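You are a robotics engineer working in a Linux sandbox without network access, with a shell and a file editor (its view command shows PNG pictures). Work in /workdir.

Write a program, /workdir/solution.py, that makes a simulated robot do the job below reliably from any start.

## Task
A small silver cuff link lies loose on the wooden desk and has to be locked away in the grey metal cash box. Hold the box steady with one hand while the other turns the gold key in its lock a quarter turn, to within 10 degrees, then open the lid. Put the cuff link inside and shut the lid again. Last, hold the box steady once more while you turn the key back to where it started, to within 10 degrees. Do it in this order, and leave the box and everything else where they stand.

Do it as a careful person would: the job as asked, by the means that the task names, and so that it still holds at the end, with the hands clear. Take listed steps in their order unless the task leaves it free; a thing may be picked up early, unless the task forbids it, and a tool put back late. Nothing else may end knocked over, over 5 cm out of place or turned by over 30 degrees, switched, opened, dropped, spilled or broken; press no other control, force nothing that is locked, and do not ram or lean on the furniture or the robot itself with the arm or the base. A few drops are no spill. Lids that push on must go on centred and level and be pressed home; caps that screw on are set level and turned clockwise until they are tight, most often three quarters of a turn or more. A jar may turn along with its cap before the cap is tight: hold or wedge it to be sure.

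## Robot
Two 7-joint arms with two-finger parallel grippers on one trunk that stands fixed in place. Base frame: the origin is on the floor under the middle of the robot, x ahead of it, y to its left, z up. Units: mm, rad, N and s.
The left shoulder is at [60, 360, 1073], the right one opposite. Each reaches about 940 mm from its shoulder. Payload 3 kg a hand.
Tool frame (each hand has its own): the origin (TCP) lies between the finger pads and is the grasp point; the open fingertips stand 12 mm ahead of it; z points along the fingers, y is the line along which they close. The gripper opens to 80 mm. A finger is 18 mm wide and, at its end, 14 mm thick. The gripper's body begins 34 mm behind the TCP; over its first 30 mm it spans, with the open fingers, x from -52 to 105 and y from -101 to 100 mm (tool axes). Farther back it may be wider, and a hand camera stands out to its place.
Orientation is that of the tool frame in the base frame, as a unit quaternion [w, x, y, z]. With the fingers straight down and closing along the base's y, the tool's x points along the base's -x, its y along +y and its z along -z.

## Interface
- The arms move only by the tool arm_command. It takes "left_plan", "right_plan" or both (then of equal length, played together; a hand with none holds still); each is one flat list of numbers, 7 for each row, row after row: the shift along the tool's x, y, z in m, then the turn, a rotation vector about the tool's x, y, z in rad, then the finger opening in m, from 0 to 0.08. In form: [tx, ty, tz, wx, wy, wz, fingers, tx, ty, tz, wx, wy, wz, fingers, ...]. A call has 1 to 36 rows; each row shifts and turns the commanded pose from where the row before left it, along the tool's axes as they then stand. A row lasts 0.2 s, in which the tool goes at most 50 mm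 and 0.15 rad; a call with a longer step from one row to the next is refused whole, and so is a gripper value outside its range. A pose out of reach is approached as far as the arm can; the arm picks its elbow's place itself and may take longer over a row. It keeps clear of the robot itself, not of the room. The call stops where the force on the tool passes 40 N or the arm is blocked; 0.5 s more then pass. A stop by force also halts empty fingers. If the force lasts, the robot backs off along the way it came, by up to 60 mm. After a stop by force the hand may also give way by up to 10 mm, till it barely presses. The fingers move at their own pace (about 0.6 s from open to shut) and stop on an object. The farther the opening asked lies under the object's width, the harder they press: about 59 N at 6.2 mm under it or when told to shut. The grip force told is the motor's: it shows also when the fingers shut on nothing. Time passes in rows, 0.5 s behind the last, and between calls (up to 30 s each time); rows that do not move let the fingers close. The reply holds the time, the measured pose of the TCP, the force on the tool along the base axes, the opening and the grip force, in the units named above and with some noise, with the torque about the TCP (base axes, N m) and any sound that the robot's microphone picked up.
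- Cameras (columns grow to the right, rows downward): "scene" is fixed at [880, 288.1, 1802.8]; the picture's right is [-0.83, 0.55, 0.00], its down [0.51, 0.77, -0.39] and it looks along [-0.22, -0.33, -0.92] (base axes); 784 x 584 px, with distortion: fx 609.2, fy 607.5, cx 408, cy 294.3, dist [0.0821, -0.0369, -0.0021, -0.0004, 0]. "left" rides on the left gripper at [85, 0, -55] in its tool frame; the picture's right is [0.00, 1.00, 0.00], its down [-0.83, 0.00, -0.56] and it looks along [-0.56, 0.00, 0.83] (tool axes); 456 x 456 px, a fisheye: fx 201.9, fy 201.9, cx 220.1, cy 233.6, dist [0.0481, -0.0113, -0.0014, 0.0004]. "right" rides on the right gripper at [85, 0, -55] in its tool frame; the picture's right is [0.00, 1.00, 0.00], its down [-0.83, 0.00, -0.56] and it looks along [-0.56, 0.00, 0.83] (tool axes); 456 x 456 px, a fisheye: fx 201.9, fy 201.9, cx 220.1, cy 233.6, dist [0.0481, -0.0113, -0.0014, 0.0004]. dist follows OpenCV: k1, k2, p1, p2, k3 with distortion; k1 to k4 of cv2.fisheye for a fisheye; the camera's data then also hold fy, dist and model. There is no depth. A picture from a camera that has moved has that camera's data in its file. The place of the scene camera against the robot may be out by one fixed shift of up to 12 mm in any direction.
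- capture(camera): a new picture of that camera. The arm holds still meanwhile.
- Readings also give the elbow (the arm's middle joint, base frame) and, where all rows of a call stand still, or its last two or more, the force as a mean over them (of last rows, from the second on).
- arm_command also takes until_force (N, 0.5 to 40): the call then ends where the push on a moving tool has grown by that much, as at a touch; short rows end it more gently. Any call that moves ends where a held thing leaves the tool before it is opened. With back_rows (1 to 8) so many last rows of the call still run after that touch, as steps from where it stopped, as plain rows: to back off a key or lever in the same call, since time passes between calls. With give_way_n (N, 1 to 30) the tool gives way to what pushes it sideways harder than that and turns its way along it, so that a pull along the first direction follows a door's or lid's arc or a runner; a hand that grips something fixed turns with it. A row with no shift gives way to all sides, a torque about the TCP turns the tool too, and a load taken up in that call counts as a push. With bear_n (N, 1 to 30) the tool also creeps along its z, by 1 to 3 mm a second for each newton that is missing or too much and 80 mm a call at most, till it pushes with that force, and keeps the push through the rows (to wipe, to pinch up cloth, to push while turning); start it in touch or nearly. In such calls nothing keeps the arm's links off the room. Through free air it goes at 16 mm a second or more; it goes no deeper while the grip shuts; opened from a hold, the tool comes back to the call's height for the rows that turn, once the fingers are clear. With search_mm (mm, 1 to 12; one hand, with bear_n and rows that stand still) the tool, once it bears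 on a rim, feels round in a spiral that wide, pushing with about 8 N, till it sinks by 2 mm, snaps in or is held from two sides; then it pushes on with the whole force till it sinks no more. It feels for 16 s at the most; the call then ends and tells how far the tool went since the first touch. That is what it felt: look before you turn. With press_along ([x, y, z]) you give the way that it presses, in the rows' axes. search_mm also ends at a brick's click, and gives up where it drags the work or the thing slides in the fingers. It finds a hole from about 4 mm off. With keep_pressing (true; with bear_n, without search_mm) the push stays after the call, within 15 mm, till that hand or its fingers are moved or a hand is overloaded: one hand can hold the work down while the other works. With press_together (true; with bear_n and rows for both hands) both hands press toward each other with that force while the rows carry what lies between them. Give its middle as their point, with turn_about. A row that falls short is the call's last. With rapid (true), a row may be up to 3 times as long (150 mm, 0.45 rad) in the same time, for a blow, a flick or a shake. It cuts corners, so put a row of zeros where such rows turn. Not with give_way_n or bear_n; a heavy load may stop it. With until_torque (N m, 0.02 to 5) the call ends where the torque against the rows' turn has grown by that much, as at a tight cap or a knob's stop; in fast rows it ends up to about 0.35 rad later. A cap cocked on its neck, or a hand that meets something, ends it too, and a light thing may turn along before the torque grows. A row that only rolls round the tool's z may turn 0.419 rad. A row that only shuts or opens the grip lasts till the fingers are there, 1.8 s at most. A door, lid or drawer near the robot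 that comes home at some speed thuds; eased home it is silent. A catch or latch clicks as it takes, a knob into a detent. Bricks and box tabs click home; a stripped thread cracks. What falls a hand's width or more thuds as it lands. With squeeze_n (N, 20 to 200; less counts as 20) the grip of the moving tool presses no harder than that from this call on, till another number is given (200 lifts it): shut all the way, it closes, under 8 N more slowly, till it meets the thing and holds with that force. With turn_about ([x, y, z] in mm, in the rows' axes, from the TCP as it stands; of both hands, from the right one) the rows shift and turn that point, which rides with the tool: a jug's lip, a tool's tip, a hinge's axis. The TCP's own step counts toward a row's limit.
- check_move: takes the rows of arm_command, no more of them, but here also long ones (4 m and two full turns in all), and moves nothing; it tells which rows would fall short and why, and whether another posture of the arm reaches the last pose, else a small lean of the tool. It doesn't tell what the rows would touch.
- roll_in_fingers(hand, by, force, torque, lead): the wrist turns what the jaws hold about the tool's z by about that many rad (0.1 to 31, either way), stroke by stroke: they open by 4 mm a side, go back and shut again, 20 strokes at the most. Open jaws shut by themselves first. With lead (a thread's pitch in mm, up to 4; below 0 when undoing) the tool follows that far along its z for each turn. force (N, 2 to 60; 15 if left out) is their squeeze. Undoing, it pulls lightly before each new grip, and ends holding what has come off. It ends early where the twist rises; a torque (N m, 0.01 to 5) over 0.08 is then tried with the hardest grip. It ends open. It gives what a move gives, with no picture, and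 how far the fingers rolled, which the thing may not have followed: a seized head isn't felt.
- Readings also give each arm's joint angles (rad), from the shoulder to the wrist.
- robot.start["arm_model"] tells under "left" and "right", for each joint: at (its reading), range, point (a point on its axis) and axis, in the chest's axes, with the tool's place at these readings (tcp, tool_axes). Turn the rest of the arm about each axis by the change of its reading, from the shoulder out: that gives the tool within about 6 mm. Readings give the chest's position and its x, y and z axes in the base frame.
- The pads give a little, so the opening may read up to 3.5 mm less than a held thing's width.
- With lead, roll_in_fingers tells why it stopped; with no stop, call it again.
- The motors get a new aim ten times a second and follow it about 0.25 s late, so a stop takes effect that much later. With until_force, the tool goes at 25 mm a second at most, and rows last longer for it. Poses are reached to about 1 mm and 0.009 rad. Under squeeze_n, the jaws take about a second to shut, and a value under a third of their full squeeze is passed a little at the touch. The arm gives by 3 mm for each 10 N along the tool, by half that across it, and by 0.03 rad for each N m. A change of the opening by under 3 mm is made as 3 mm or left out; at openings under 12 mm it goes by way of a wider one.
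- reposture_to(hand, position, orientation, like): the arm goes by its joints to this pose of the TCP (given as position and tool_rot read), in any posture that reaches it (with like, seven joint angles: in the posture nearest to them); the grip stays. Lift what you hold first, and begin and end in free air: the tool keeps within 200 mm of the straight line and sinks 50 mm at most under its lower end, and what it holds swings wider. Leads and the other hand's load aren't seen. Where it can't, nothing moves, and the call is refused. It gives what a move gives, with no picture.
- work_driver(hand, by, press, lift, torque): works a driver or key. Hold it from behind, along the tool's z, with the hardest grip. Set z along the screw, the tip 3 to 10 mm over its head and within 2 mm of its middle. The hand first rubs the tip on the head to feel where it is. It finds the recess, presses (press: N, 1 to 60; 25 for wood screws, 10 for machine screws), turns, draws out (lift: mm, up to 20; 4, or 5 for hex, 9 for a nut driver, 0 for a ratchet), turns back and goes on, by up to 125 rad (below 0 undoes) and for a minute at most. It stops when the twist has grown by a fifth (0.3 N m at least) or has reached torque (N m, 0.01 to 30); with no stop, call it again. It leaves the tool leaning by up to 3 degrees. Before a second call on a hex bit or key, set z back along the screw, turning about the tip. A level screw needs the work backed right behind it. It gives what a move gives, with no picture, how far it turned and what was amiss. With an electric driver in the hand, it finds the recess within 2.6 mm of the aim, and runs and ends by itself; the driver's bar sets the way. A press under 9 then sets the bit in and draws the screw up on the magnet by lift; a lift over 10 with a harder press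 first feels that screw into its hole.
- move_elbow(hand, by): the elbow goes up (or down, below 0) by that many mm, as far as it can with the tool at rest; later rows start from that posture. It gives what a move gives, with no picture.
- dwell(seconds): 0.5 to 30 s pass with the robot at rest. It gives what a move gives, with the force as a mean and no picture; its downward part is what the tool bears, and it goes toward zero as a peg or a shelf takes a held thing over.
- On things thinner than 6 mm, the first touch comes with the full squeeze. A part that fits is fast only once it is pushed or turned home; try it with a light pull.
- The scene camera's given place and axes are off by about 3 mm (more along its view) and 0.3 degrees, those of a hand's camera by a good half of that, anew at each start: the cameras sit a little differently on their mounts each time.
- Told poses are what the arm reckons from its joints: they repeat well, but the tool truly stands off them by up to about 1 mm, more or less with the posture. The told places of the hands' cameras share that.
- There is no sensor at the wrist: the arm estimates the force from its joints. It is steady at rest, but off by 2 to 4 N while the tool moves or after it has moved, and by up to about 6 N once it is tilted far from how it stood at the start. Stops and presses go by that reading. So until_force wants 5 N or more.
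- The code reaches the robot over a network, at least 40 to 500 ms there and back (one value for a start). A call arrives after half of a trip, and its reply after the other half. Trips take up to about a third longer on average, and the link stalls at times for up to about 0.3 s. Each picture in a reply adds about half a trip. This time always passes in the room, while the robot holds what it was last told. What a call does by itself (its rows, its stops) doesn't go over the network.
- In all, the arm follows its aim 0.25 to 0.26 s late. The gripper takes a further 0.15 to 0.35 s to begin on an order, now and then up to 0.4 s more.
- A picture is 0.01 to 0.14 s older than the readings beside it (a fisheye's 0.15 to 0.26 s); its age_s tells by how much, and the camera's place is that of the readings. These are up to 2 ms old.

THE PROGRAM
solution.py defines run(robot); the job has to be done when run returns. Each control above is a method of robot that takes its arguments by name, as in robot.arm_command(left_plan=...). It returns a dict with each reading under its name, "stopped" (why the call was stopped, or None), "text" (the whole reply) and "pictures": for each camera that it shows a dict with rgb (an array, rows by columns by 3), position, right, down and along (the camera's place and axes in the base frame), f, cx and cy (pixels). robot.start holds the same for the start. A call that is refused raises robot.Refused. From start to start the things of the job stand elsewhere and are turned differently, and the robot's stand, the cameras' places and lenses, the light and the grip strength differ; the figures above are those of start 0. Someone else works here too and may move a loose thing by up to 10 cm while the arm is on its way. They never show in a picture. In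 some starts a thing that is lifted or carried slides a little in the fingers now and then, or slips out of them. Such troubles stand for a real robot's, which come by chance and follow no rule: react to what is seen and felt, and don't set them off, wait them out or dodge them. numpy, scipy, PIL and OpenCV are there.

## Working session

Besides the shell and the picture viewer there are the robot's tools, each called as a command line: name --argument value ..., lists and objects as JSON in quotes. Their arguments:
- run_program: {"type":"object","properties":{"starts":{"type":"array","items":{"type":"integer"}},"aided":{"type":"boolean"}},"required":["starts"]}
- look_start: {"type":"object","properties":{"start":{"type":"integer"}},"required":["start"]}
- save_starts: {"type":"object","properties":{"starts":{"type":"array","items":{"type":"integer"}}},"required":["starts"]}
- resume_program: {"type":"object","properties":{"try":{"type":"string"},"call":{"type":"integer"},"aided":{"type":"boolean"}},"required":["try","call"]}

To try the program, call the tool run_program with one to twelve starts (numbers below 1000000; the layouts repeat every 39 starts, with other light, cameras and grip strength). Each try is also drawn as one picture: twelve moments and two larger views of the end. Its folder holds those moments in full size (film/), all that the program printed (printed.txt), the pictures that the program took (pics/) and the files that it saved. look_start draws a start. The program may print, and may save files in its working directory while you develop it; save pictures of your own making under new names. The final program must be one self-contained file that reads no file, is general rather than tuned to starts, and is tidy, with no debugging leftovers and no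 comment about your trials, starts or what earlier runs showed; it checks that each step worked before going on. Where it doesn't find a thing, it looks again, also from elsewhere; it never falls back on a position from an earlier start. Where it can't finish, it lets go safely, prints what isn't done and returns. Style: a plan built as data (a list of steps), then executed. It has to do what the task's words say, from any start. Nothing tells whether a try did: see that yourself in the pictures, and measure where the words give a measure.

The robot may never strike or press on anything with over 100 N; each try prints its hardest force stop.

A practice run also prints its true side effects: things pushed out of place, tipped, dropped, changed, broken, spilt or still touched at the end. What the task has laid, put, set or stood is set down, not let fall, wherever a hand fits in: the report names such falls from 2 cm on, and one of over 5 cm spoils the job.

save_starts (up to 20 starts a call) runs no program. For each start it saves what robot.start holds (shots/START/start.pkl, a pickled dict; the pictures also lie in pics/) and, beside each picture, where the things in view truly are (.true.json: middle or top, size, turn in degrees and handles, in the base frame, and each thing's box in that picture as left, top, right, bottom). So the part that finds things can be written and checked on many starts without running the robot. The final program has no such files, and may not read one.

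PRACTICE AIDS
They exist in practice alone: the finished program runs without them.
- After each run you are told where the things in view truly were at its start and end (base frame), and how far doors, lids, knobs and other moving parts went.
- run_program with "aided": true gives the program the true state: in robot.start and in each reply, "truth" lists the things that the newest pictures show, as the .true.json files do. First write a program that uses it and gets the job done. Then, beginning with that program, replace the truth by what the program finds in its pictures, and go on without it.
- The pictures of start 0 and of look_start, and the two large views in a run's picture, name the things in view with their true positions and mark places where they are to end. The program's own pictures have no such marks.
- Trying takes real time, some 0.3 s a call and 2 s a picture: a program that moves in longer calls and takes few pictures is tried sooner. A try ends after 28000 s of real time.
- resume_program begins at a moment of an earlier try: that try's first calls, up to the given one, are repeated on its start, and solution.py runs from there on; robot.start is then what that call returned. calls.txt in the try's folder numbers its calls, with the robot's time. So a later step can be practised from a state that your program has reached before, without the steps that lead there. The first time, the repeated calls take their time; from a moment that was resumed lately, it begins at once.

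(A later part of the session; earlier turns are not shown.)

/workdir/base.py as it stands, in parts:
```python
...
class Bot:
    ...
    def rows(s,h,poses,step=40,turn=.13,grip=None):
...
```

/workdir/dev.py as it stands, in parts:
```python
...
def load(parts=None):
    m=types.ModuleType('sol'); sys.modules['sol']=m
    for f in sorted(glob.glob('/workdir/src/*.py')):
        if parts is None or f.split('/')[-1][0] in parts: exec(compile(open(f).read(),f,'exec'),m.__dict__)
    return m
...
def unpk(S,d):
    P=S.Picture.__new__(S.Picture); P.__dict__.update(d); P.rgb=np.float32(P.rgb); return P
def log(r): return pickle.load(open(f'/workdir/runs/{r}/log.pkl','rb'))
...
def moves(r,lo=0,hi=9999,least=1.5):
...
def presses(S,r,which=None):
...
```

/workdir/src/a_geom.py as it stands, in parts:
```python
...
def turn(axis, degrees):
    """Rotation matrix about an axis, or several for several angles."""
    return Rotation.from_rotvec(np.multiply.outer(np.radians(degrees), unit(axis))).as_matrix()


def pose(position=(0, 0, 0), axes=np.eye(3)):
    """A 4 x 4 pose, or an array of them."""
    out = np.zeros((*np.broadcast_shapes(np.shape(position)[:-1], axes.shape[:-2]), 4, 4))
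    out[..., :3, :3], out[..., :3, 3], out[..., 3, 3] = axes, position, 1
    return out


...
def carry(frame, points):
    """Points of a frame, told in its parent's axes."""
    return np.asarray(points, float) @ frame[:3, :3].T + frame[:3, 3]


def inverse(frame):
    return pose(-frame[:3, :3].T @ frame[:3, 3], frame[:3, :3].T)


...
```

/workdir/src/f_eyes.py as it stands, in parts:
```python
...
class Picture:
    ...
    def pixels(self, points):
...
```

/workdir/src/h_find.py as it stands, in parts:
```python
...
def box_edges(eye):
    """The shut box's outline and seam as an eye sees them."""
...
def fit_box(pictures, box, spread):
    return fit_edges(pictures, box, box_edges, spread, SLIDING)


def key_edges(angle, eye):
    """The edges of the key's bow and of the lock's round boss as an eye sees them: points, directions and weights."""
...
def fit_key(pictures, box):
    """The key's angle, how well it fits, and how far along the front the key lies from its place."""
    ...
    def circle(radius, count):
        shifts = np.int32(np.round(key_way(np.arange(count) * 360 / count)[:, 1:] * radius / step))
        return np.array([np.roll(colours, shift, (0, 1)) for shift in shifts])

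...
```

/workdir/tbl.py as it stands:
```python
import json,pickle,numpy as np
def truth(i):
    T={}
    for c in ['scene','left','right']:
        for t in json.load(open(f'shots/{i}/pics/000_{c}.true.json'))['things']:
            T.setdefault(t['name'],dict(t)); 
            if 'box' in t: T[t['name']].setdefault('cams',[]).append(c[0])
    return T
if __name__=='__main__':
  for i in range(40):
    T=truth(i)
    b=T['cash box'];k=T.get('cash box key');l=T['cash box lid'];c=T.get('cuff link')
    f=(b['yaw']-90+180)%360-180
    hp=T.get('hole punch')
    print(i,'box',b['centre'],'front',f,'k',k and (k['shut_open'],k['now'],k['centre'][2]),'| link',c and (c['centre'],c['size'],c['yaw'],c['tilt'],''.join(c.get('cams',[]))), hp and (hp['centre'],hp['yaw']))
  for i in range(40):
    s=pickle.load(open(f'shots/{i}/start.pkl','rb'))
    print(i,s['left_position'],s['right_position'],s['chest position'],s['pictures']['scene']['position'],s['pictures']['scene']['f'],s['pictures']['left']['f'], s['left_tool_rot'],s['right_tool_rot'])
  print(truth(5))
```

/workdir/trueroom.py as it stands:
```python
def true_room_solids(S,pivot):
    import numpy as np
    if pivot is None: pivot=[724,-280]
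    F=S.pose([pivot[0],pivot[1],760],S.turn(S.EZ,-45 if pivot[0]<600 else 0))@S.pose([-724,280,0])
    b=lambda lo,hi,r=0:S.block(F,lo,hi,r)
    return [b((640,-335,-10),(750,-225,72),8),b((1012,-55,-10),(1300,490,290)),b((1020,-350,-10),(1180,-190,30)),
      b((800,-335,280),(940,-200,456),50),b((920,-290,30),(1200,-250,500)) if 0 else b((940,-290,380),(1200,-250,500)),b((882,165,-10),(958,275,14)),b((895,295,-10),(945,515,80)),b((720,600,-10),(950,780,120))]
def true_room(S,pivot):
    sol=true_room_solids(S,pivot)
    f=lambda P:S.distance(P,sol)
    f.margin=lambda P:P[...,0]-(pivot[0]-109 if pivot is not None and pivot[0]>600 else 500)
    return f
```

run_program --starts '[74,65,63,59,69,55]' --aided true

```text
start 74: the program ran to its end; ended at 639 s after 339 calls; force stops 0; side effects: none; picture: runs/035_start74/film.png
truly, at the start (base frame, mm): cash box middle [748.0, 3.0, 786.0], turned -18.0 degrees; cash box key middle [718.0, -90.0, 793.0], turned to 0.0 degrees (shut 0.0, open 90.0); cash box lid middle [747.0, 1.0, 836.0], turned to -0.0 degrees (shut 0.0, open 105.0); cuff link middle [661.0, 191.0, 768.0], turned -149.0 degrees; hole punch lever middle [685.0, -230.0, 818.0], turned to -0.0 degrees (shut 0.0, open 16.0)
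truly, at the end (base frame, mm): cash box middle [749.0, 2.0, 787.0], turned -18.0 degrees; cash box key middle [719.0, -91.0, 793.0], turned to 0.0 degrees (shut 0.0, open 90.0); cash box lid middle [748.0, 0.0, 836.0], turned to -0.0 degrees (shut 0.0, open 105.0); hole punch lever middle [685.0, -230.0, 818.0], turned to -0.0 degrees (shut 0.0, open 16.0)
truly, parts that move: cash box key turns from 0 (shut) to 90 (open) degrees: 0 at the start, 0 to 90 on the way, 0 at the end; cash box lid turns from 0 (shut) to 105 (open) degrees: -0 at the start, -0 to 105 on the way, -0 at the end; hole punch lever turns from 0 (shut) to 16 (open) degrees: -0 at the start, -0 to -0 on the way, -0 at the end; top drawer slides from 0 (shut) to 315 (open) mm: 0 at the start, 0 to 0 on the way, 0 at the end; blocks drawer slides from 0 (shut) to 150 (open) mm: 0 at the start, 0 to 0 on the way, 0 at the end; stamps drawer slides from 0 (shut) to 150 (open) mm: 0 at the start, 0 to 0 on the way, 0 at the end; slides drawer slides from 0 (shut) to 150 (open) mm: 0 at the start, 0 to 0 on the way, 0 at the end; second drawer slides from 0 (shut) to 315 (open) mm: 0 at the start, 0 to 0 on the way, 0 at the end
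L5 31@-6,-1 11|L5 34@-8,-9 13|L3 31@-1,-2 2|k2/0|h|rP10>30=30|w2|k29/30|rE154=55|k64/64|rE179=80|k90/90|[333s]|lH105 l|top75|L1|Trying to open the lid: the cuff link has gone from its place
L3 41@-1,-2|lH105 l|w8|lid105/105.0|top174|L1 33@-7,2|w17|w8|lid0/-0.0|[520s]|k90/90|h|rP30>-30=30|w19|k1/0|[638s]|The cuff link is locked away.

start 65: the program ran to its end; ended at 618 s after 352 calls; force stops 0; side effects: none; picture: runs/035_start65/film.png
truly, at the start (base frame, mm): cash box middle [840.0, 38.0, 786.0], turned -136.0 degrees; cash box key middle [772.0, 108.0, 793.0], turned to 0.0 degrees (shut 0.0, open 90.0); cash box lid middle [838.0, 40.0, 836.0], turned to -0.0 degrees (shut 0.0, open 105.0); cuff link middle [638.0, 160.0, 768.0], turned 124.0 degrees; hole punch lever middle [685.0, -230.0, 818.0], turned to -0.0 degrees (shut 0.0, open 16.0); hole punch middle [695.0, -230.0, 779.0], turned -90.0 degrees
truly, at the end (base frame, mm): cash box middle [841.0, 36.0, 787.0], turned -135.0 degrees; cash box key middle [772.0, 105.0, 793.0], turned to 0.0 degrees (shut 0.0, open 90.0); cash box lid middle [840.0, 38.0, 836.0], turned to -0.0 degrees (shut 0.0, open 105.0); hole punch lever middle [685.0, -230.0, 818.0], turned to -0.0 degrees (shut 0.0, open 16.0)
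truly, parts that move: cash box key turns from 0 (shut) to 90 (open) degrees: 0 at the start, 0 to 90 on the way, 0 at the end; cash box lid turns from 0 (shut) to 105 (open) degrees: -0 at the start, -0 to 71.2 on the way, -0 at the end; hole punch lever turns from 0 (shut) to 16 (open) degrees: -0 at the start, -0 to -0 on the way, -0 at the end; top drawer slides from 0 (shut) to 315 (open) mm: 0 at the start, 0 to 0 on the way, 0 at the end; slides drawer slides from 0 (shut) to 150 (open) mm: -0 at the start, -0 to -0 on the way, -0 at the end; blocks drawer slides from 0 (shut) to 150 (open) mm: 0 at the start, 0 to 0 on the way, 0 at the end; thread drawer slides from 0 (shut) to 150 (open) mm: 0 at the start, 0 to 0 on the way, 0 at the end; old cards drawer slides from 0 (shut) to 150 (open) mm: 0 at the start, 0 to 0 on the way, 0 at the end
L5 45@-3,-0 14|L5 44@-3,-3 13|L3 43@1,-1 3|k0/0|h|lP-5>30=30|w3|k29/28|lB149=49|k54/53|lE179=79|k80/79|lP-30>-15=95|w20|k90/90|[382s]|rK69 l|lid69/70.6|top94|L1 25@0,-0|w16|lid0/-0.0|[494s]|k90/90(-3,1,-1)|h|lP30>-30=30|w2|k1/0|[618s]|The cuff link is locked away.

start 63: the program ran to its end; ended at 848 s after 464 calls; force stops 0; side effects: none; picture: runs/035_start63/film.png
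truly, at the start (base frame, mm): cash box middle [809.0, -11.0, 786.0], turned -140.0 degrees; cash box key middle [746.0, 64.0, 793.0], turned to 0.0 degrees (shut 0.0, open 90.0); cash box lid middle [808.0, -9.0, 836.0], turned to -0.0 degrees (shut 0.0, open 105.0); cuff link middle [723.0, 448.0, 768.0], turned -136.0 degrees; hole punch lever middle [735.0, -280.0, 818.0], turned to -0.0 degrees (shut 0.0, open 16.0)
truly, at the end (base frame, mm): cash box middle [809.0, -12.0, 787.0], turned -141.0 degrees; cash box key middle [748.0, 64.0, 793.0], turned to 0.0 degrees (shut 0.0, open 90.0); cash box lid middle [808.0, -10.0, 836.0], turned to -0.0 degrees (shut 0.0, open 105.0)
truly, parts that move: cash box key turns from 0 (shut) to 90 (open) degrees: 0 at the start, 0 to 88.7 on the way, 0 at the end; cash box lid turns from 0 (shut) to 105 (open) degrees: -0 at the start, -0 to 69.6 on the way, -0 at the end; hole punch lever turns from 0 (shut) to 16 (open) degrees: -0 at the start, -0 to -0 on the way, -0 at the end; adding machine plus key slides from 0 (shut) to 4 (open) mm: -0 at the start, -0 to -0 on the way, -0 at the end; adding machine minus key slides from 0 (shut) to 4 (open) mm: -0 at the start, -0 to -0 on the way, -0 at the end; adding machine times key slides from 0 (shut) to 4 (open) mm: -0 at the start, -0 to -0 on the way, -0 at the end; adding machine clear key slides from 0 (shut) to 4 (open) mm: -0 at the start, -0 to -0 on the way, -0 at the end; adding machine three key slides from 0 (shut) to 4 (open) mm: -0 at the start, -0 to -0 on the way, -0 at the end
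L5 54@-3,-3 11|L5 29@-7,-13 10|L3 58@-1,-0 4|k0/0|h|lP25>25=25|w2|k28/25(-3,-1,-0)|h|lB153=54|k53/53|h|lE178=79|k57/57|h|lE172=72|k69/70|lP-30>-10=89|w21|k90/89|[582s]|rH69 l|w8|lid69/68.7(3,-2,-1)|top166|L1 5@24,86|Trying to put the cuff link in the box: the cuff link has gone from its place
L3 57@-1,3|top94|L1 41@-4,-1|w16|lid0/-0.0|[720s]|k90/89(-4,-1,0)|h|lP30>-30=30|w2|k1/0(-3,-2,-0)|[848s]|The cuff link is locked away.

start 59: the program ran to its end; ended at 696 s after 427 calls; force stops 0; side effects: none; picture: runs/035_start59/film.png
truly, at the start (base frame, mm): cash box middle [761.0, -65.0, 786.0], turned 170.0 degrees; cash box key middle [779.0, 31.0, 793.0], turned to 0.0 degrees (shut 0.0, open 90.0); cash box lid middle [761.0, -63.0, 836.0], turned to -0.0 degrees (shut 0.0, open 105.0); cuff link middle [648.0, 227.0, 768.0], turned -178.0 degrees; hole punch lever middle [685.0, -280.0, 818.0], turned to -0.0 degrees (shut 0.0, open 16.0); hole punch middle [695.0, -280.0, 779.0], turned -90.0 degrees
truly, at the end (base frame, mm): cash box middle [762.0, -68.0, 787.0], turned 168.0 degrees; cash box key middle [782.0, 28.0, 793.0], turned to 0.0 degrees (shut 0.0, open 90.0); cash box lid middle [762.0, -66.0, 836.0], turned to -0.0 degrees (shut 0.0, open 105.0); hole punch lever middle [685.0, -280.0, 818.0], turned to -0.0 degrees (shut 0.0, open 16.0)
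truly, parts that move: cash box key turns from 0 (shut) to 90 (open) degrees: 0 at the start, 0 to 86.3 on the way, 0 at the end; cash box lid turns from 0 (shut) to 105 (open) degrees: -0 at the start, -0 to 68.3 on the way, -0 at the end; hole punch lever turns from 0 (shut) to 16 (open) degrees: -0 at the start, -0 to -0 on the way, -0 at the end; adding machine plus key slides from 0 (shut) to 4 (open) mm: -0 at the start, -0 to -0 on the way, -0 at the end; adding machine minus key slides from 0 (shut) to 4 (open) mm: -0 at the start, -0 to -0 on the way, -0 at the end; adding machine times key slides from 0 (shut) to 4 (open) mm: -0 at the start, -0 to -0 on the way, -0 at the end; adding machine clear key slides from 0 (shut) to 4 (open) mm: -0 at the start, -0 to -0 on the way, -0 at the end; top drawer slides from 0 (shut) to 315 (open) mm: 0 at the start, 0 to 0 on the way, 0 at the end
L5 45@-5,-2 14|L5 35@-6,-11 12|L3 32@-1,-1|kNone/0 s0.33|k1/0|h|lP0>25=25|w2|k26/24|lB146=46|k43/43|h|lE168=68|k61/62|h|lE186=87|k87/86|[481s]|rH69 l|w8|lid69/68.2|top94|L1 54@1,3|w18|lid0/-0.0|[585s]|k87/86(-3,-1,-1)|h|lP30>-5=52|w19|k0/0|[696s]|The cuff link is locked away.

start 69: the program ran to its end; ended at 458 s after 260 calls; force stops 2, the hardest at 40 N; side effects: none; picture: runs/035_start69/film.png
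truly, at the start (base frame, mm): cash box middle [678.0, 68.0, 787.0], turned -119.0 degrees; cash box key middle [592.0, 115.0, 793.0], turned to 0.0 degrees (shut 0.0, open 90.0); cash box lid middle [676.0, 69.0, 837.0], turned to -0.0 degrees (shut 0.0, open 105.0); cuff link middle [587.0, 400.0, 768.0], turned 176.0 degrees; hole punch lever middle [635.0, -230.0, 818.0], turned to -0.0 degrees (shut 0.0, open 16.0); hole punch middle [645.0, -230.0, 779.0], turned -90.0 degrees; invoice card middle [710.0, 395.0, 760.0], turned -86.0 degrees; gift receipt card middle [710.0, 250.0, 760.0], turned -93.0 degrees
truly, at the end (base frame, mm): cash box middle [690.0, 68.0, 787.0], turned -122.0 degrees; cash box key middle [607.0, 119.0, 794.0], turned to 57.6 degrees (shut 0.0, open 90.0); cash box lid middle [688.0, 69.0, 837.0], turned to -0.0 degrees (shut 0.0, open 105.0); cuff link middle [587.0, 400.0, 768.0], turned 176.0 degrees; hole punch lever middle [635.0, -230.0, 818.0], turned to -0.0 degrees (shut 0.0, open 16.0)
truly, parts that move: cash box key turns from 0 (shut) to 90 (open) degrees: 0 at the start, 0 to 57.6 on the way, 57.6 at the end; cash box lid turns from 0 (shut) to 105 (open) degrees: -0 at the start, -0 to -0 on the way, -0 at the end; hole punch lever turns from 0 (shut) to 16 (open) degrees: -0 at the start, -0 to -0 on the way, -0 at the end; adding machine plus key slides from 0 (shut) to 4 (open) mm: -0 at the start, -0 to -0 on the way, -0 at the end; adding machine minus key slides from 0 (shut) to 4 (open) mm: -0 at the start, -0 to -0 on the way, -0 at the end; adding machine times key slides from 0 (shut) to 4 (open) mm: -0 at the start, -0 to -0 on the way, -0 at the end; adding machine clear key slides from 0 (shut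) to 4 (open) mm: -0 at the start, -0 to -0 on the way, -0 at the end; adding machine three key slides from 0 (shut) to 4 (open) mm: -0 at the start, -0 to -0 on the way, -0 at the end
L5 56@-3,-3 47|L5 35@449,-670 15|L3 41@-2,1|k1/0|h|rP15>25=25|w2|k25/24|h|lB150=50|k55/53|h|lE180=80|k90/58 s0.43(-3,-6,-1)|[389s]|rT105 l|w0|Trying to open the lid: the fingers missed the lid
rT105 l|w0|Trying to open the lid: the fingers missed the lid
rT105 l|w0|Trying to open the lid: the fingers missed the lid
[457s]|Not done: open the lid; put the cuff link in the box; shut the lid; find the key again; turn the key back; clear the hands

start 55: the program ran to its end; ended at 721 s after 437 calls; force stops 0; side effects: none; picture: runs/035_start55/film.png
truly, at the start (base frame, mm): cash box middle [750.0, 73.0, 787.0], turned 110.0 degrees; cash box key middle [842.0, 106.0, 794.0], turned to 0.0 degrees (shut 0.0, open 90.0); cash box lid middle [752.0, 74.0, 837.0], turned to -0.0 degrees (shut 0.0, open 105.0); cuff link middle [680.0, 323.0, 768.0], turned 25.0 degrees; hole punch lever middle [735.0, -230.0, 818.0], turned to -0.0 degrees (shut 0.0, open 16.0); hole punch middle [745.0, -230.0, 779.0], turned -90.0 degrees
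truly, at the end (base frame, mm): cash box middle [753.0, 77.0, 787.0], turned 109.0 degrees; cash box key middle [845.0, 109.0, 794.0], turned to 2.1 degrees (shut 0.0, open 90.0); cash box lid middle [755.0, 77.0, 837.0], turned to -0.0 degrees (shut 0.0, open 105.0)
truly, parts that move: cash box key turns from 0 (shut) to 90 (open) degrees: 0 at the start, 0 to 90 on the way, 2.1 at the end; cash box lid turns from 0 (shut) to 105 (open) degrees: -0 at the start, -0 to 105 on the way, -0 at the end; hole punch lever turns from 0 (shut) to 16 (open) degrees: -0 at the start, -0 to -0 on the way, -0 at the end; adding machine plus key slides from 0 (shut) to 4 (open) mm: -0 at the start, -0 to -0 on the way, -0 at the end; adding machine minus key slides from 0 (shut) to 4 (open) mm: -0 at the start, -0 to -0 on the way, -0 at the end; adding machine times key slides from 0 (shut) to 4 (open) mm: -0 at the start, -0 to -0 on the way, -0 at the end; adding machine clear key slides from 0 (shut) to 4 (open) mm: -0 at the start, -0 to -0 on the way, -0 at the end; adding machine three key slides from 0 (shut) to 4 (open) mm: -0 at the start, -0 to -0 on the way, -0 at the end
L5 46@-5,-2 14|L5 35@-5,-10 16|L3 37@0,0 2|kNone/0 s0.25|k0/0|h|Trying to turn the key a quarter turn: it found no way there; nothing moved
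k0/0|h|lB138=39|k66/69|lE186=86|k87/90|[377s]|lH105 l|w8|lid105/105.0(3,-2,-1)|top94|L1 44@-5,-6|w17|w8|lid0/-0.0(-2,-3,0)|[501s]|k87/90|h|lP321=60|k41/45|h|lB278=17|k2/2|[720s]|The cuff link is locked away.
```

```bash
cd /workdir; python3 -c "
from dev import *
S=load()
presses(S,'035_start69')
moves('035_start69')
"; sed -n 1,96p src/h_find.py
```

```text
0 P [0, -5, -1] hold [1, 0, -14] at [ 23. -41.] slip 0,-1,-0.0 key 0>24
1 p [-5, 25, -27] hold [2, -12, -30] at [ 24. -20.] slip 0,0,-0.0 key 24>53
2 p [-5, 8, -29] hold [3, -2, -30] at [-1. 19.] slip 0,0,-0.0 key 53>58
143 l move<nudge<press d [0, 0, 0] lid -0.0 F [-9, 9, 13] [0, 1, 2] stopped in row 1 (left hand): 
199 l move<nudge<press d [-1, 0, 0] lid -0.0 F [1, 6, 4] [-2, -1, 5] stopped in row 2 (left hand): 
237 r move<go<take_lid d [2, -1, 0] lid -0.0 F [0, 0, 0] [-5, 2, 2] 
238 r rest<grip<take_lid d [9, 0, -3] lid -0.0 F [0, 0, 0] [3, -2, -2] 


# ---------------------------------------------------------------- finding the box

FOOT, SEAM, SHOULDER = 7.0, 52.0, 75.5      # heights of the edges that show; the lid is domed above the last
SKIN, CORNER = np.array([82.8, 124.5, 0.0]), 5.0
SLIDING = np.array([(*EX, 0, 0, 0), (*EY, 0, 0, 0), (0, 0, 0, *EZ / SIDE)])     # the ways a box moves on the desk


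def box_guesses(pictures, most=4, step=6.0):
    """Poses at which a grey top of the box's size shows in all pictures. Its front and back are not told apart."""
    grid = level_grid((750, 50, DESK + SHOULDER), (450, 750), step)
    grey, weight = 0, 1e-3
    for picture in pictures:
        colours, seen = picture.colours(grid), picture.shows(grid)
        grey = grey + seen * (1.3 - warmth(colours) / 0.2).clip(0, 1) * (colours.mean(-1) / 60).clip(0, 1)
        weight = weight + seen
    grey = np.float32(grey / weight) ** 2
    patch, scores = level_grid((0, 0, 0), 186, step), []
    for heading in range(0, 180, 4):
        out = (np.abs(patch @ turn(EZ, heading))[..., :2] - [FRONT, SIDE]).max(-1)
        inside, around = out < 0, (out > 0) & (out < 36)
        scores.append(cv2.filter2D(grey, -1, inside / inside.sum() - around / around.sum()))
    best, guesses = np.max(scores, 0), []
    for _ in range(most):
        at = np.unravel_index(best.argmax(), best.shape)
        guesses.append(pose(grid[at] - SHOULDER * EZ, turn(EZ, 4 * np.argmax([score[at] for score in scores]))))
        best[np.linalg.norm(grid - grid[at], axis=-1) < 80] = -1
    return guesses


def box_edges(eye):
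    """The shut box's outline and seam as an eye sees them."""
    edges = []
    for normal, way in ((EX, EY), (-EX, EY), (EY, EX), (-EY, EX)):
        line = normal * SKIN + np.arange(14 - SKIN @ way, SKIN @ way - 14, 4)[:, None] * way
        before = (eye - line[0]) @ normal
        if before < 0:
            dome = 5.5 * EZ - 10 * normal if eye[2] - SHOULDER < -0.55 * before else 0
            edges += [(point + SHOULDER * EZ + dome, way, False) for point in line]
        else:
            edges += [(point + FOOT * EZ, way, False) for point in line if abs(point[1]) > 20]
            edges += [(point + SEAM * EZ, way, True) for point in line if abs(point[1]) > 40 and normal[0] >= 0]
    for signs in itertools.product((-1, 1), (-1, 1), [0]):
        if np.prod(((eye - signs * SKIN) * signs)[:2]) < 0:
            centre = signs * (SKIN - CORNER)
            across = unit(np.cross(eye - centre, EZ))
            corner = centre + CORNER * across * np.sign(across @ signs)
            edges += [(corner + height * EZ, EZ, False) for height in np.arange(FOOT + 3, SHOULDER - 3, 3)]
    points, ways, lines = map(np.array, zip(*edges))
    return points - 0.8 * EX, ways, lines


def fit_box(pictures, box, spread):
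    return fit_edges(pictures, box, box_edges, spread, SLIDING)


def key_edges(angle, eye):
    """The edges of the key's bow and of the lock's round boss as an eye sees them: points, directions and weights."""
    normal, view = key_way(angle + 90), eye - KEY
    arc = np.radians(np.arange(-126, 127, 7))[:, None]
    out = np.cos(arc) * EX + np.sin(arc) * key_way(angle)
    near, facing = BOW_THICK / 2 * np.sign(view @ normal) * normal, out[out @ view > 0]
    round_boss = key_way(np.arange(0, 360, 24))
    boss = KEY * (EY + EZ) + BOW * round_boss + np.where(round_boss @ view > 0, 82, 85)[:, None] * EX
    points = np.vstack([KEY + BOW * out + near, KEY + BOW * facing - near, boss])
    ways = np.vstack([np.cross(normal, out), np.cross(normal, facing), np.cross(EX, round_boss)])
    return points, ways, np.repeat((1, 1.3, 2), (len(out), len(facing), len(boss)))


def key_fits(picture, box, angles, step=0.25, half=28, reach=16):
    """For each angle: how well the key's outline fits a picture, and by what shift along the box's front."""
    eye = carry(inverse(box), picture.position)
    axes, far = pointing(KEY - eye, EY), np.linalg.norm(KEY - eye)
    pixel = far / picture.focal[0] / step
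    colour = np.log(picture.colours(carry(box, KEY + level_grid((0, 0, 0), half, step) @ axes.T)).clip(0) + 20)
    colour = np.dstack([colour.mean(-1), np.diff(colour)])
    slopes = [pixel * ndimage.gaussian_filter(colour, pixel / 2, order, axes=(0, 1)) for order in ((1, 0), (0, 1))]
    windows = np.lib.stride_tricks.sliding_window_view(slopes, (2 * reach + 1, 2 * reach + 1), (1, 2))
    shifts, fits = level_grid((0, 0, 0), reach * step, step), []
    for angle in angles:
        points, ways, weights = key_edges(angle, eye)
        rays, across = (points - eye) @ axes, unit(np.cross(ways @ axes, EZ))[:, :2]
        u, v = np.int32(np.round((far * rays[:, :2] / rays[:, 2:] + half) / step)).T - reach
        strength = np.linalg.norm(np.einsum("pk,kpcuv->pcuv", across, windows[:, u, v]), axis=1)
        scores = np.average(strength / (strength + 0.08), 0, weights) - 0.001 * (shifts ** 2).sum(-1)
        fits.append((scores.max(), shifts[..., 0].flat[scores.argmax()]))
    return fits


def fit_key(pictures, box):
    """The key's angle, how well it fits, and how far along the front the key lies from its place."""
    angles = np.arange(-6, 97, 2.0)
    scores, shifts = np.mean([key_fits(picture, box, angles) for picture in pictures], 0).T
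    best = scores.argmax()
    weights = np.exp((scores - scores[best]) / 0.006) * (np.abs(angles - angles[best]) <= 10)
```

View /workdir/runs/035_start69/film.png

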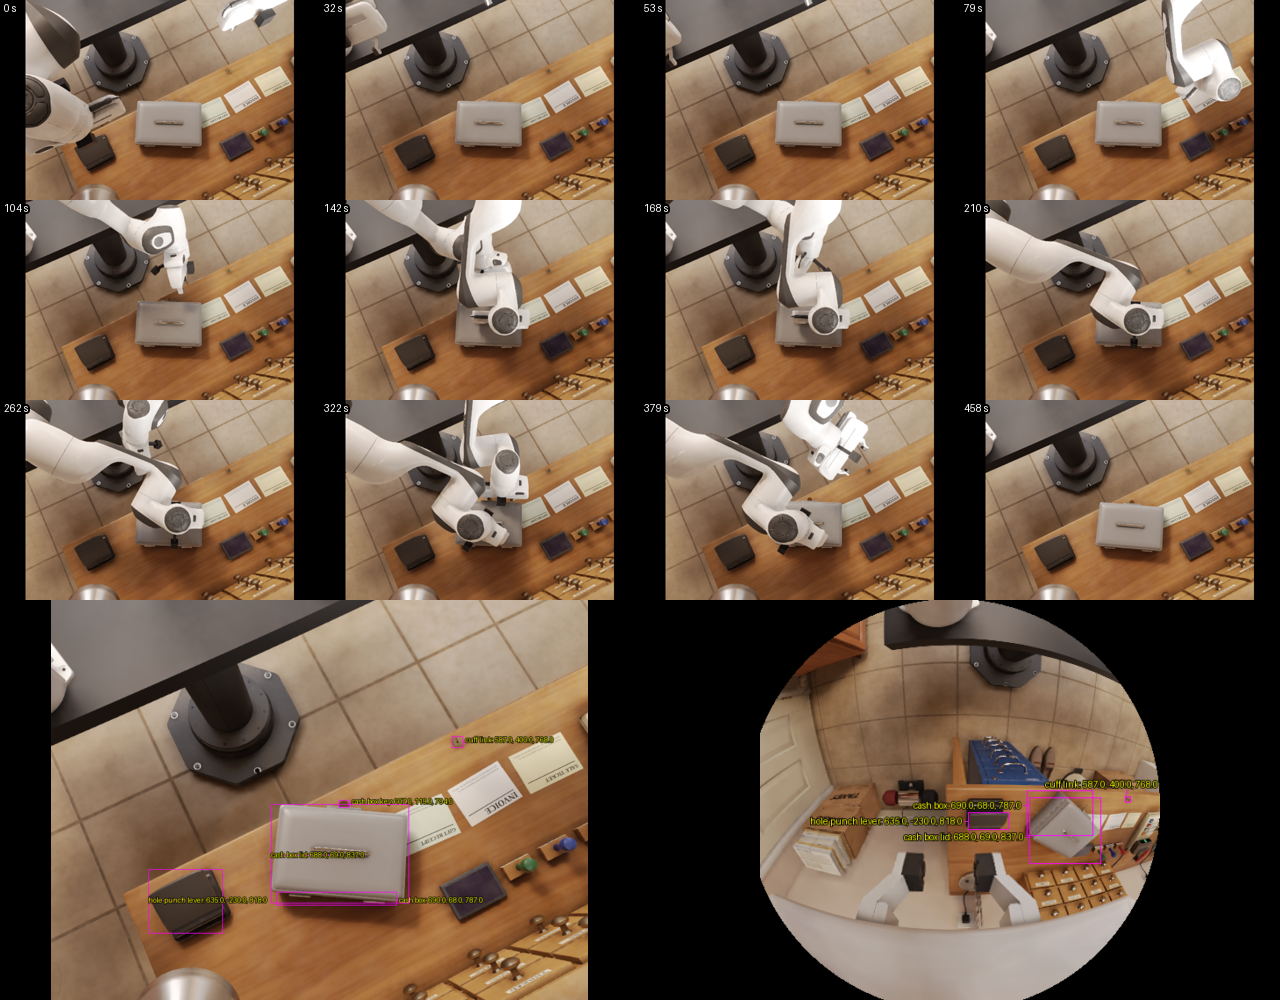

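```bash
cd /workdir; cat src/f_eyes.py; cat > v_k2.py <<'E'
from dev import *
import cv2
S=load(); r=sys.argv[1]; L=log(r); rows=[]
for k in map(int,sys.argv[2:]):
    e=L['keys'][k]; row=[]
    for d in e['pics']:
        P=unpk(S,d); im=cv2.resize(np.uint8(P.rgb),None,fx=1.4,fy=1.4)
        for B,c in((e['box'],(255,0,0)),(e['tbox'],(0,255,0))):
            eye=S.carry(S.inverse(B),P.position); pts=np.vstack([S.box_edges(eye)[0],S.key_edges(e['key'],eye)[0][::3]])
            for u,v in P.pixels(S.carry(B,pts))*1.4+.2: cv2.circle(im,(int(u),int(v)),0,c,-1)
        row.append(im)
    print(k,e['key'],e['fit'],e['score'],(S.inverse(e['tbox'])@e['box'])[:2,[0,3]].round(2).tolist(),[S.carry(S.inverse(e['tbox']),d['position']).round().tolist() for d in e['pics']])
    rows.append(np.hstack(row+[0*row[0]]*(2-len(row))))
cv2.imwrite('v/k2.png',np.vstack(rows)[...,::-1])
E
grep -n "def " src/f_eyes.py >/dev/null; python3 v_k2.py 035_start69 3
```

```text
# ---------------------------------------------------------------- pictures

DESK = 760.0


def told_frame(data):
    return pose(data["position"], np.column_stack([data["right"], data["down"], data["along"]]))


class Picture:
    """A picture with its camera's pose and lens. For a hand's camera, opening is that of its fingers."""

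    def __init__(self, data, frame, opening=None):
        self.rgb = np.asarray(data["rgb"], np.float32)
        self.frame, self.position, self.opening = frame, frame[:3, 3], opening
        self.focal, self.centre = np.array([data["f"], data["fy"]]), np.array([data["cx"], data["cy"]])
        self.dist, self.fisheye = np.array(data["dist"], float), data["model"] == "fisheye"

    def pixels(self, points):
        x, y, z = np.moveaxis(carry(inverse(self.frame), points), -1, 0)
        k = self.dist
        if self.fisheye:
            r = np.hypot(x, y) + 1e-9
            t = np.arctan2(r, z)
            gain = t * np.polyval([*k[3::-1], 1], t * t) / r
            u, v = x * gain, y * gain
        else:
            x, y = x / np.maximum(z, 1), y / np.maximum(z, 1)
            r2 = x * x + y * y
            gain = np.polyval([k[4], k[1], k[0], 1], np.minimum(r2, 1))
            u = x * gain + 2 * k[2] * x * y + k[3] * (r2 + 2 * x * x)
            v = y * gain + 2 * k[3] * x * y + k[2] * (r2 + 2 * y * y)
        return np.stack([u, v], -1) * self.focal + self.centre

    def shows(self, points):
        """Whether points are in view, and not behind the camera's own hand."""
        pixels = self.pixels(points)
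        seen = ((pixels > 2) & (pixels < np.array(self.rgb.shape[1::-1]) - 3)).all(-1)
        if self.opening is not None:
            x, y, z = np.moveaxis(carry(inverse(self.frame), points) @ LENS_AXES.T, -1, 0)
            steps = LENS[0] / np.maximum(-x, 1e-3)
            across, ahead = np.abs(y * steps), LENS[2] + z * steps
            finger = (ahead < 27) & (across > self.opening / 2 - 9) & (across < self.opening / 2 + 36)
            seen &= ~(finger | (ahead < -22)) & (np.linalg.norm(pixels - self.centre, axis=-1) < 1.06 * self.focal[0])
        return seen

    def colours(self, points):
        """The colours at points, given as an array of rows and columns."""
        u, v = np.moveaxis(np.float32(self.pixels(points)), -1, 0)
        return cv2.remap(self.rgb, u, v, cv2.INTER_CUBIC, borderMode=cv2.BORDER_REPLICATE)


def level_grid(centre, half, step):
    """A level grid of points round a centre."""
    x, y = np.meshgrid(*(np.arange(-h, h + step / 2, step) for h in np.broadcast_to(half, 2)), indexing="ij")
    return np.stack([x, y, 0 * x], -1) + centre


def warmth(colours):
    """About 0.4 for wood and brass, and about 0 for grey and white."""
    return (colours[..., 0] - colours[..., 2]) / (colours.sum(-1) + 20)


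def edge_profiles(picture, points, ways, lines, offsets):
    """How well an edge, or a thin dark line, shows at offsets across each point; and the directions of the offsets."""
    across = unit(np.cross(ways, points - picture.position))
    pixel = np.linalg.norm(points - picture.position, axis=1)[:, None] / picture.focal[0]

    def colours(pixels):
        spots = points[:, None] + (offsets + pixels * pixel)[..., None] * across[:, None]
        colour = sum(picture.colours(spots + k * pixel[..., None] * ways[:, None]) for k in (-1, 0, 1)).clip(0) / 3
        return np.stack([np.log(colour.mean(-1) + 20), 3 * warmth(colour)], -1)

    dark = np.minimum(colours(-1.7), colours(1.7))[..., 0] - colours(0)[..., 0]
    strength = np.where(lines[:, None], 3 * dark.clip(0), np.linalg.norm(colours(1) - colours(-1), axis=-1))
    return strength / (strength + 0.25), across


def fit_edges(pictures, frame, edges, spread, freedoms=np.eye(6)[:3]):
    """Moves a frame in three ways, by about the spread at most, till its edges fit the pictures; tells how well.

    For an eye, edges gives points, the edges' directions there, and which of them are thin dark lines.
    """
    moves = np.array(list(itertools.product(np.linspace(-1, 1, 13), repeat=3)))
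    while True:
        offsets, profiles, levers = np.linspace(-3, 3, 97) * spread, [], []
        for picture in pictures:
            points, ways, lines = edges(carry(inverse(frame), picture.position))
            seen = picture.shows(carry(frame, points))
            if seen.any():
                profile, across = edge_profiles(picture, carry(frame, points[seen]), ways[seen] @ frame[:3, :3].T,
                                                lines[seen], offsets)
                across = across @ frame[:3, :3]
                profiles.append(profile)
                levers.append(np.hstack([across, np.cross(points[seen], across)]) @ freedoms.T)
        if not profiles:
            return frame, 0.0
        profiles, levers = np.vstack(profiles), np.vstack(levers)
        scores = profiles[np.arange(len(levers)), np.int32(48.5 + 16 * moves @ levers.T).clip(0, 96)].mean(1)
        move = spread * moves[scores.argmax()] @ freedoms
        frame = frame @ pose(move[:3], Rotation.from_rotvec(move[3:]).as_matrix())
        if spread < 2:
            return frame, scores.max()
        spread /= 3


def finger_edges(_):
    """The outlines of the open fingers and their dark pads, as the hand's camera sees them."""
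    ends = np.array([[(49.4, -4), (49.4, 9)], [(54.7, -4), (54.7, 9)], [(40, 10.4), (54, 10.4)],
                     [(56.3, -5.5), (66.5, -20.5)], [(47.5, -5.5), (39.8, -13.5)], [(33.5, -14), (38.5, -14)]])
    ends = np.insert(np.vstack([ends, ends * [-1, 1]]), 0, FINGER_WIDE / 2, axis=2)
    points = np.linspace(ends[:, 0], ends[:, 1], 8).reshape(-1, 3)
    return points, np.tile(unit(ends[:, 1] - ends[:, 0]), (8, 1)), np.zeros(len(points), bool)


def camera_mount(shots, tool):
    """The pose of a hand's camera in the tool's frame, corrected by where its pictures show the open fingers."""
    told = inverse(tool) @ told_frame(shots[-1])
    return inverse(fit_edges([Picture(data, told) for data in shots], np.eye(4), finger_edges, 5.5)[0]) @ told
3 57.6 0.4893309 0.43079301233278766 [[1.0, -2.95], [-0.01, -7.87]] [[197.0, -65.0, 89.0], [163.0, 75.0, 116.0]]
```

View /workdir/v/k2.png

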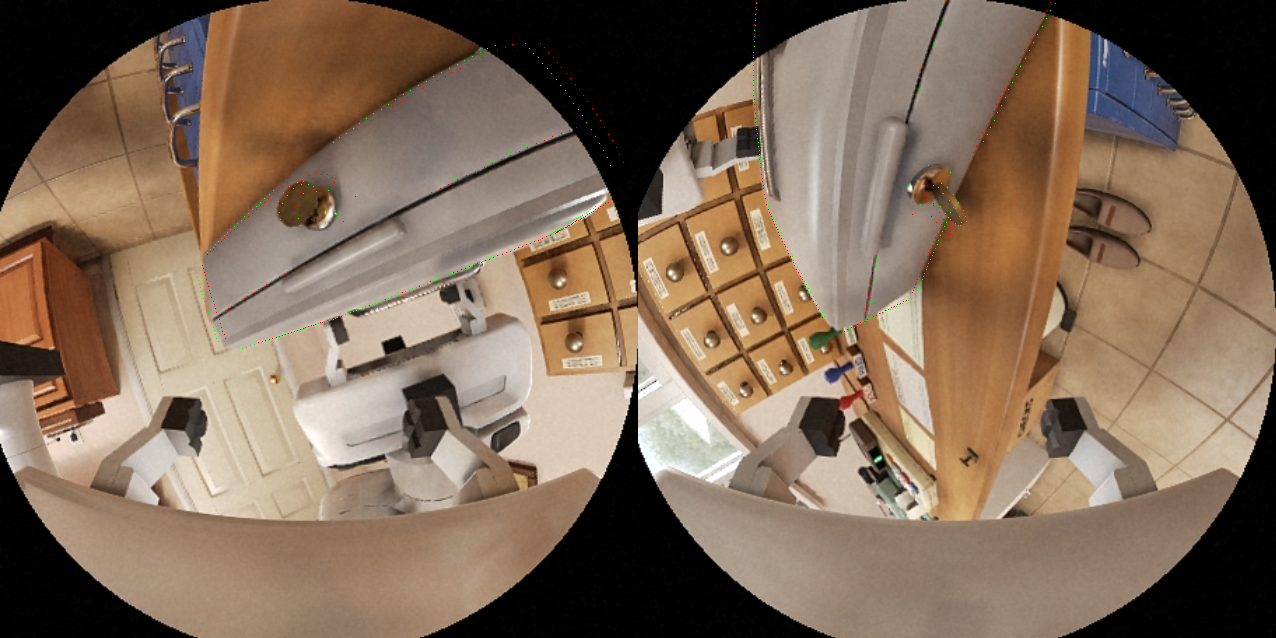

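```bash
cd /workdir; cat > t_kc.py <<'E'
from dev import *
S=load(); rng=np.random.default_rng(int(sys.argv[1])); out=[]
runs=sorted(glob.glob('runs/034_*')+glob.glob('runs/035_*'))[int(sys.argv[1])::2]
for r in runs:
    L=log(r[5:])
    for n,e in enumerate(L['keys']):
        if e['key'] is None or e['tbox'] is None: continue
        pics=[unpk(S,d) for d in e['pics']]; back=(S.inverse(e['tbox'])@e['box'])[0,0]<0
        T=e['tbox']@(S.HALF_TURN if back else np.eye(4))
        for trial in range(2):
            prior=T@S.pose([rng.uniform(-4,4),rng.uniform(-8,8),0],S.turn(S.EZ,rng.uniform(-2,2)))
            box,fit=S.fit_box(pics,prior,9); m=S.inverse(T)@box
            t=time.time(); R=[S.fit_key(pics,box@S.pose(y*S.EY)) for y in (-15,-10,-5,0,5,10,15)]
            out.append(dict(r=r,n=n,back=back,key=e['key'],fit=fit,dy=S.carry(m,S.KEY)[1],dx=S.carry(m,S.KEY)[0]-98,yaw=np.degrees(m[1,0]),R=np.array(R),t=time.time()-t,npic=len(pics)))
pickle.dump(out,open(f'v/kc{sys.argv[1]}.pkl','wb'))
E
time (python3 t_kc.py 0 & python3 t_kc.py 1; wait); python3 - <<'E'
import pickle,numpy as np
O=sum((pickle.load(open(f'/workdir/v/kc{i}.pkl','rb')) for i in (0,1)),[]); F=[o for o in O if not o['back']]
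print(len(O),len(F),np.mean([o['t'] for o in O]))
print('dy',np.percentile([abs(o['dy']) for o in F],[50,80,90,97,100]).round(1),'dx',np.percentile([abs(o['dx']) for o in F],[50,90,100]).round(1),'yaw',np.percentile([abs(o['yaw']) for o in F],[50,90,100]).round(1),'fit',np.percentile([o['fit'] for o in F],[0,10,50]).round(2))
ys=np.arange(-15,16,5)
for name,pen in (('centre',1),('wide',0),('pen',1e-4)):
    k=lambda o:(o['R'][:,1]-pen*ys**2).argmax()
    e=np.array([np.clip(o['R'][k(o),0],0,90)-o['key'] for o in F]); s=np.array([o['R'][k(o),1] for o in F]); y=np.array([o['dy']+ys[k(o)]+.7*o['R'][k(o),2] for o in F])
    print(name,'err',np.percentile(abs(e),[50,90,97,100]).round(1),'score',np.percentile(s,[0,3,10,50]).round(2),'y',np.percentile(abs(y),[50,90,100]).round(1),'back',np.round([o['R'][k(o),1] for o in O if o['back']],2))
    print([(o['r'][9:],o['n'],round(a),round(b,2),round(o['dy'])) for o,a,b in zip(F,e,s) if abs(a)>4])
E
```

```text
182 172 2.698474041708223
dy [1.2 2.6 3.5 5.9 9.8] dx [1.7 3.3 5.1] yaw [0.3 0.8 1.2] fit [0.34 0.43 0.5 ]
centre err [ 0.7  3.   4.7 32.4] score [0.41 0.5  0.52 0.6 ] y [0.6 1.7 7.8] back [0.31 0.31 0.25 0.25 0.27 0.27 0.28 0.28 0.35 0.33]
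[('start69', 3, 32, np.float64(0.42), -9), ('start69', 3, 32, np.float64(0.41), -10), ('start9', 5, -10, np.float64(0.49), 8), ('start9', 6, -5, np.float64(0.52), 7), ('start9', 8, 9, np.float64(0.6), 7), ('start9', 8, 10, np.float64(0.55), 5)]
wide err [0.6 1.8 2.4 3.5] score [0.5  0.51 0.54 0.61] y [0.7 1.7 2.3] back [0.31 0.31 0.26 0.26 0.29 0.29 0.28 0.28 0.36 0.34]
[]
pen err [0.6 1.8 2.4 3.5] score [0.5  0.51 0.54 0.61] y [0.7 1.6 2.3] back [0.31 0.31 0.26 0.26 0.28 0.29 0.28 0.28 0.36 0.33]
[]
real	5m0.455s
user	8m59.539s
sys	0m1.950s
```

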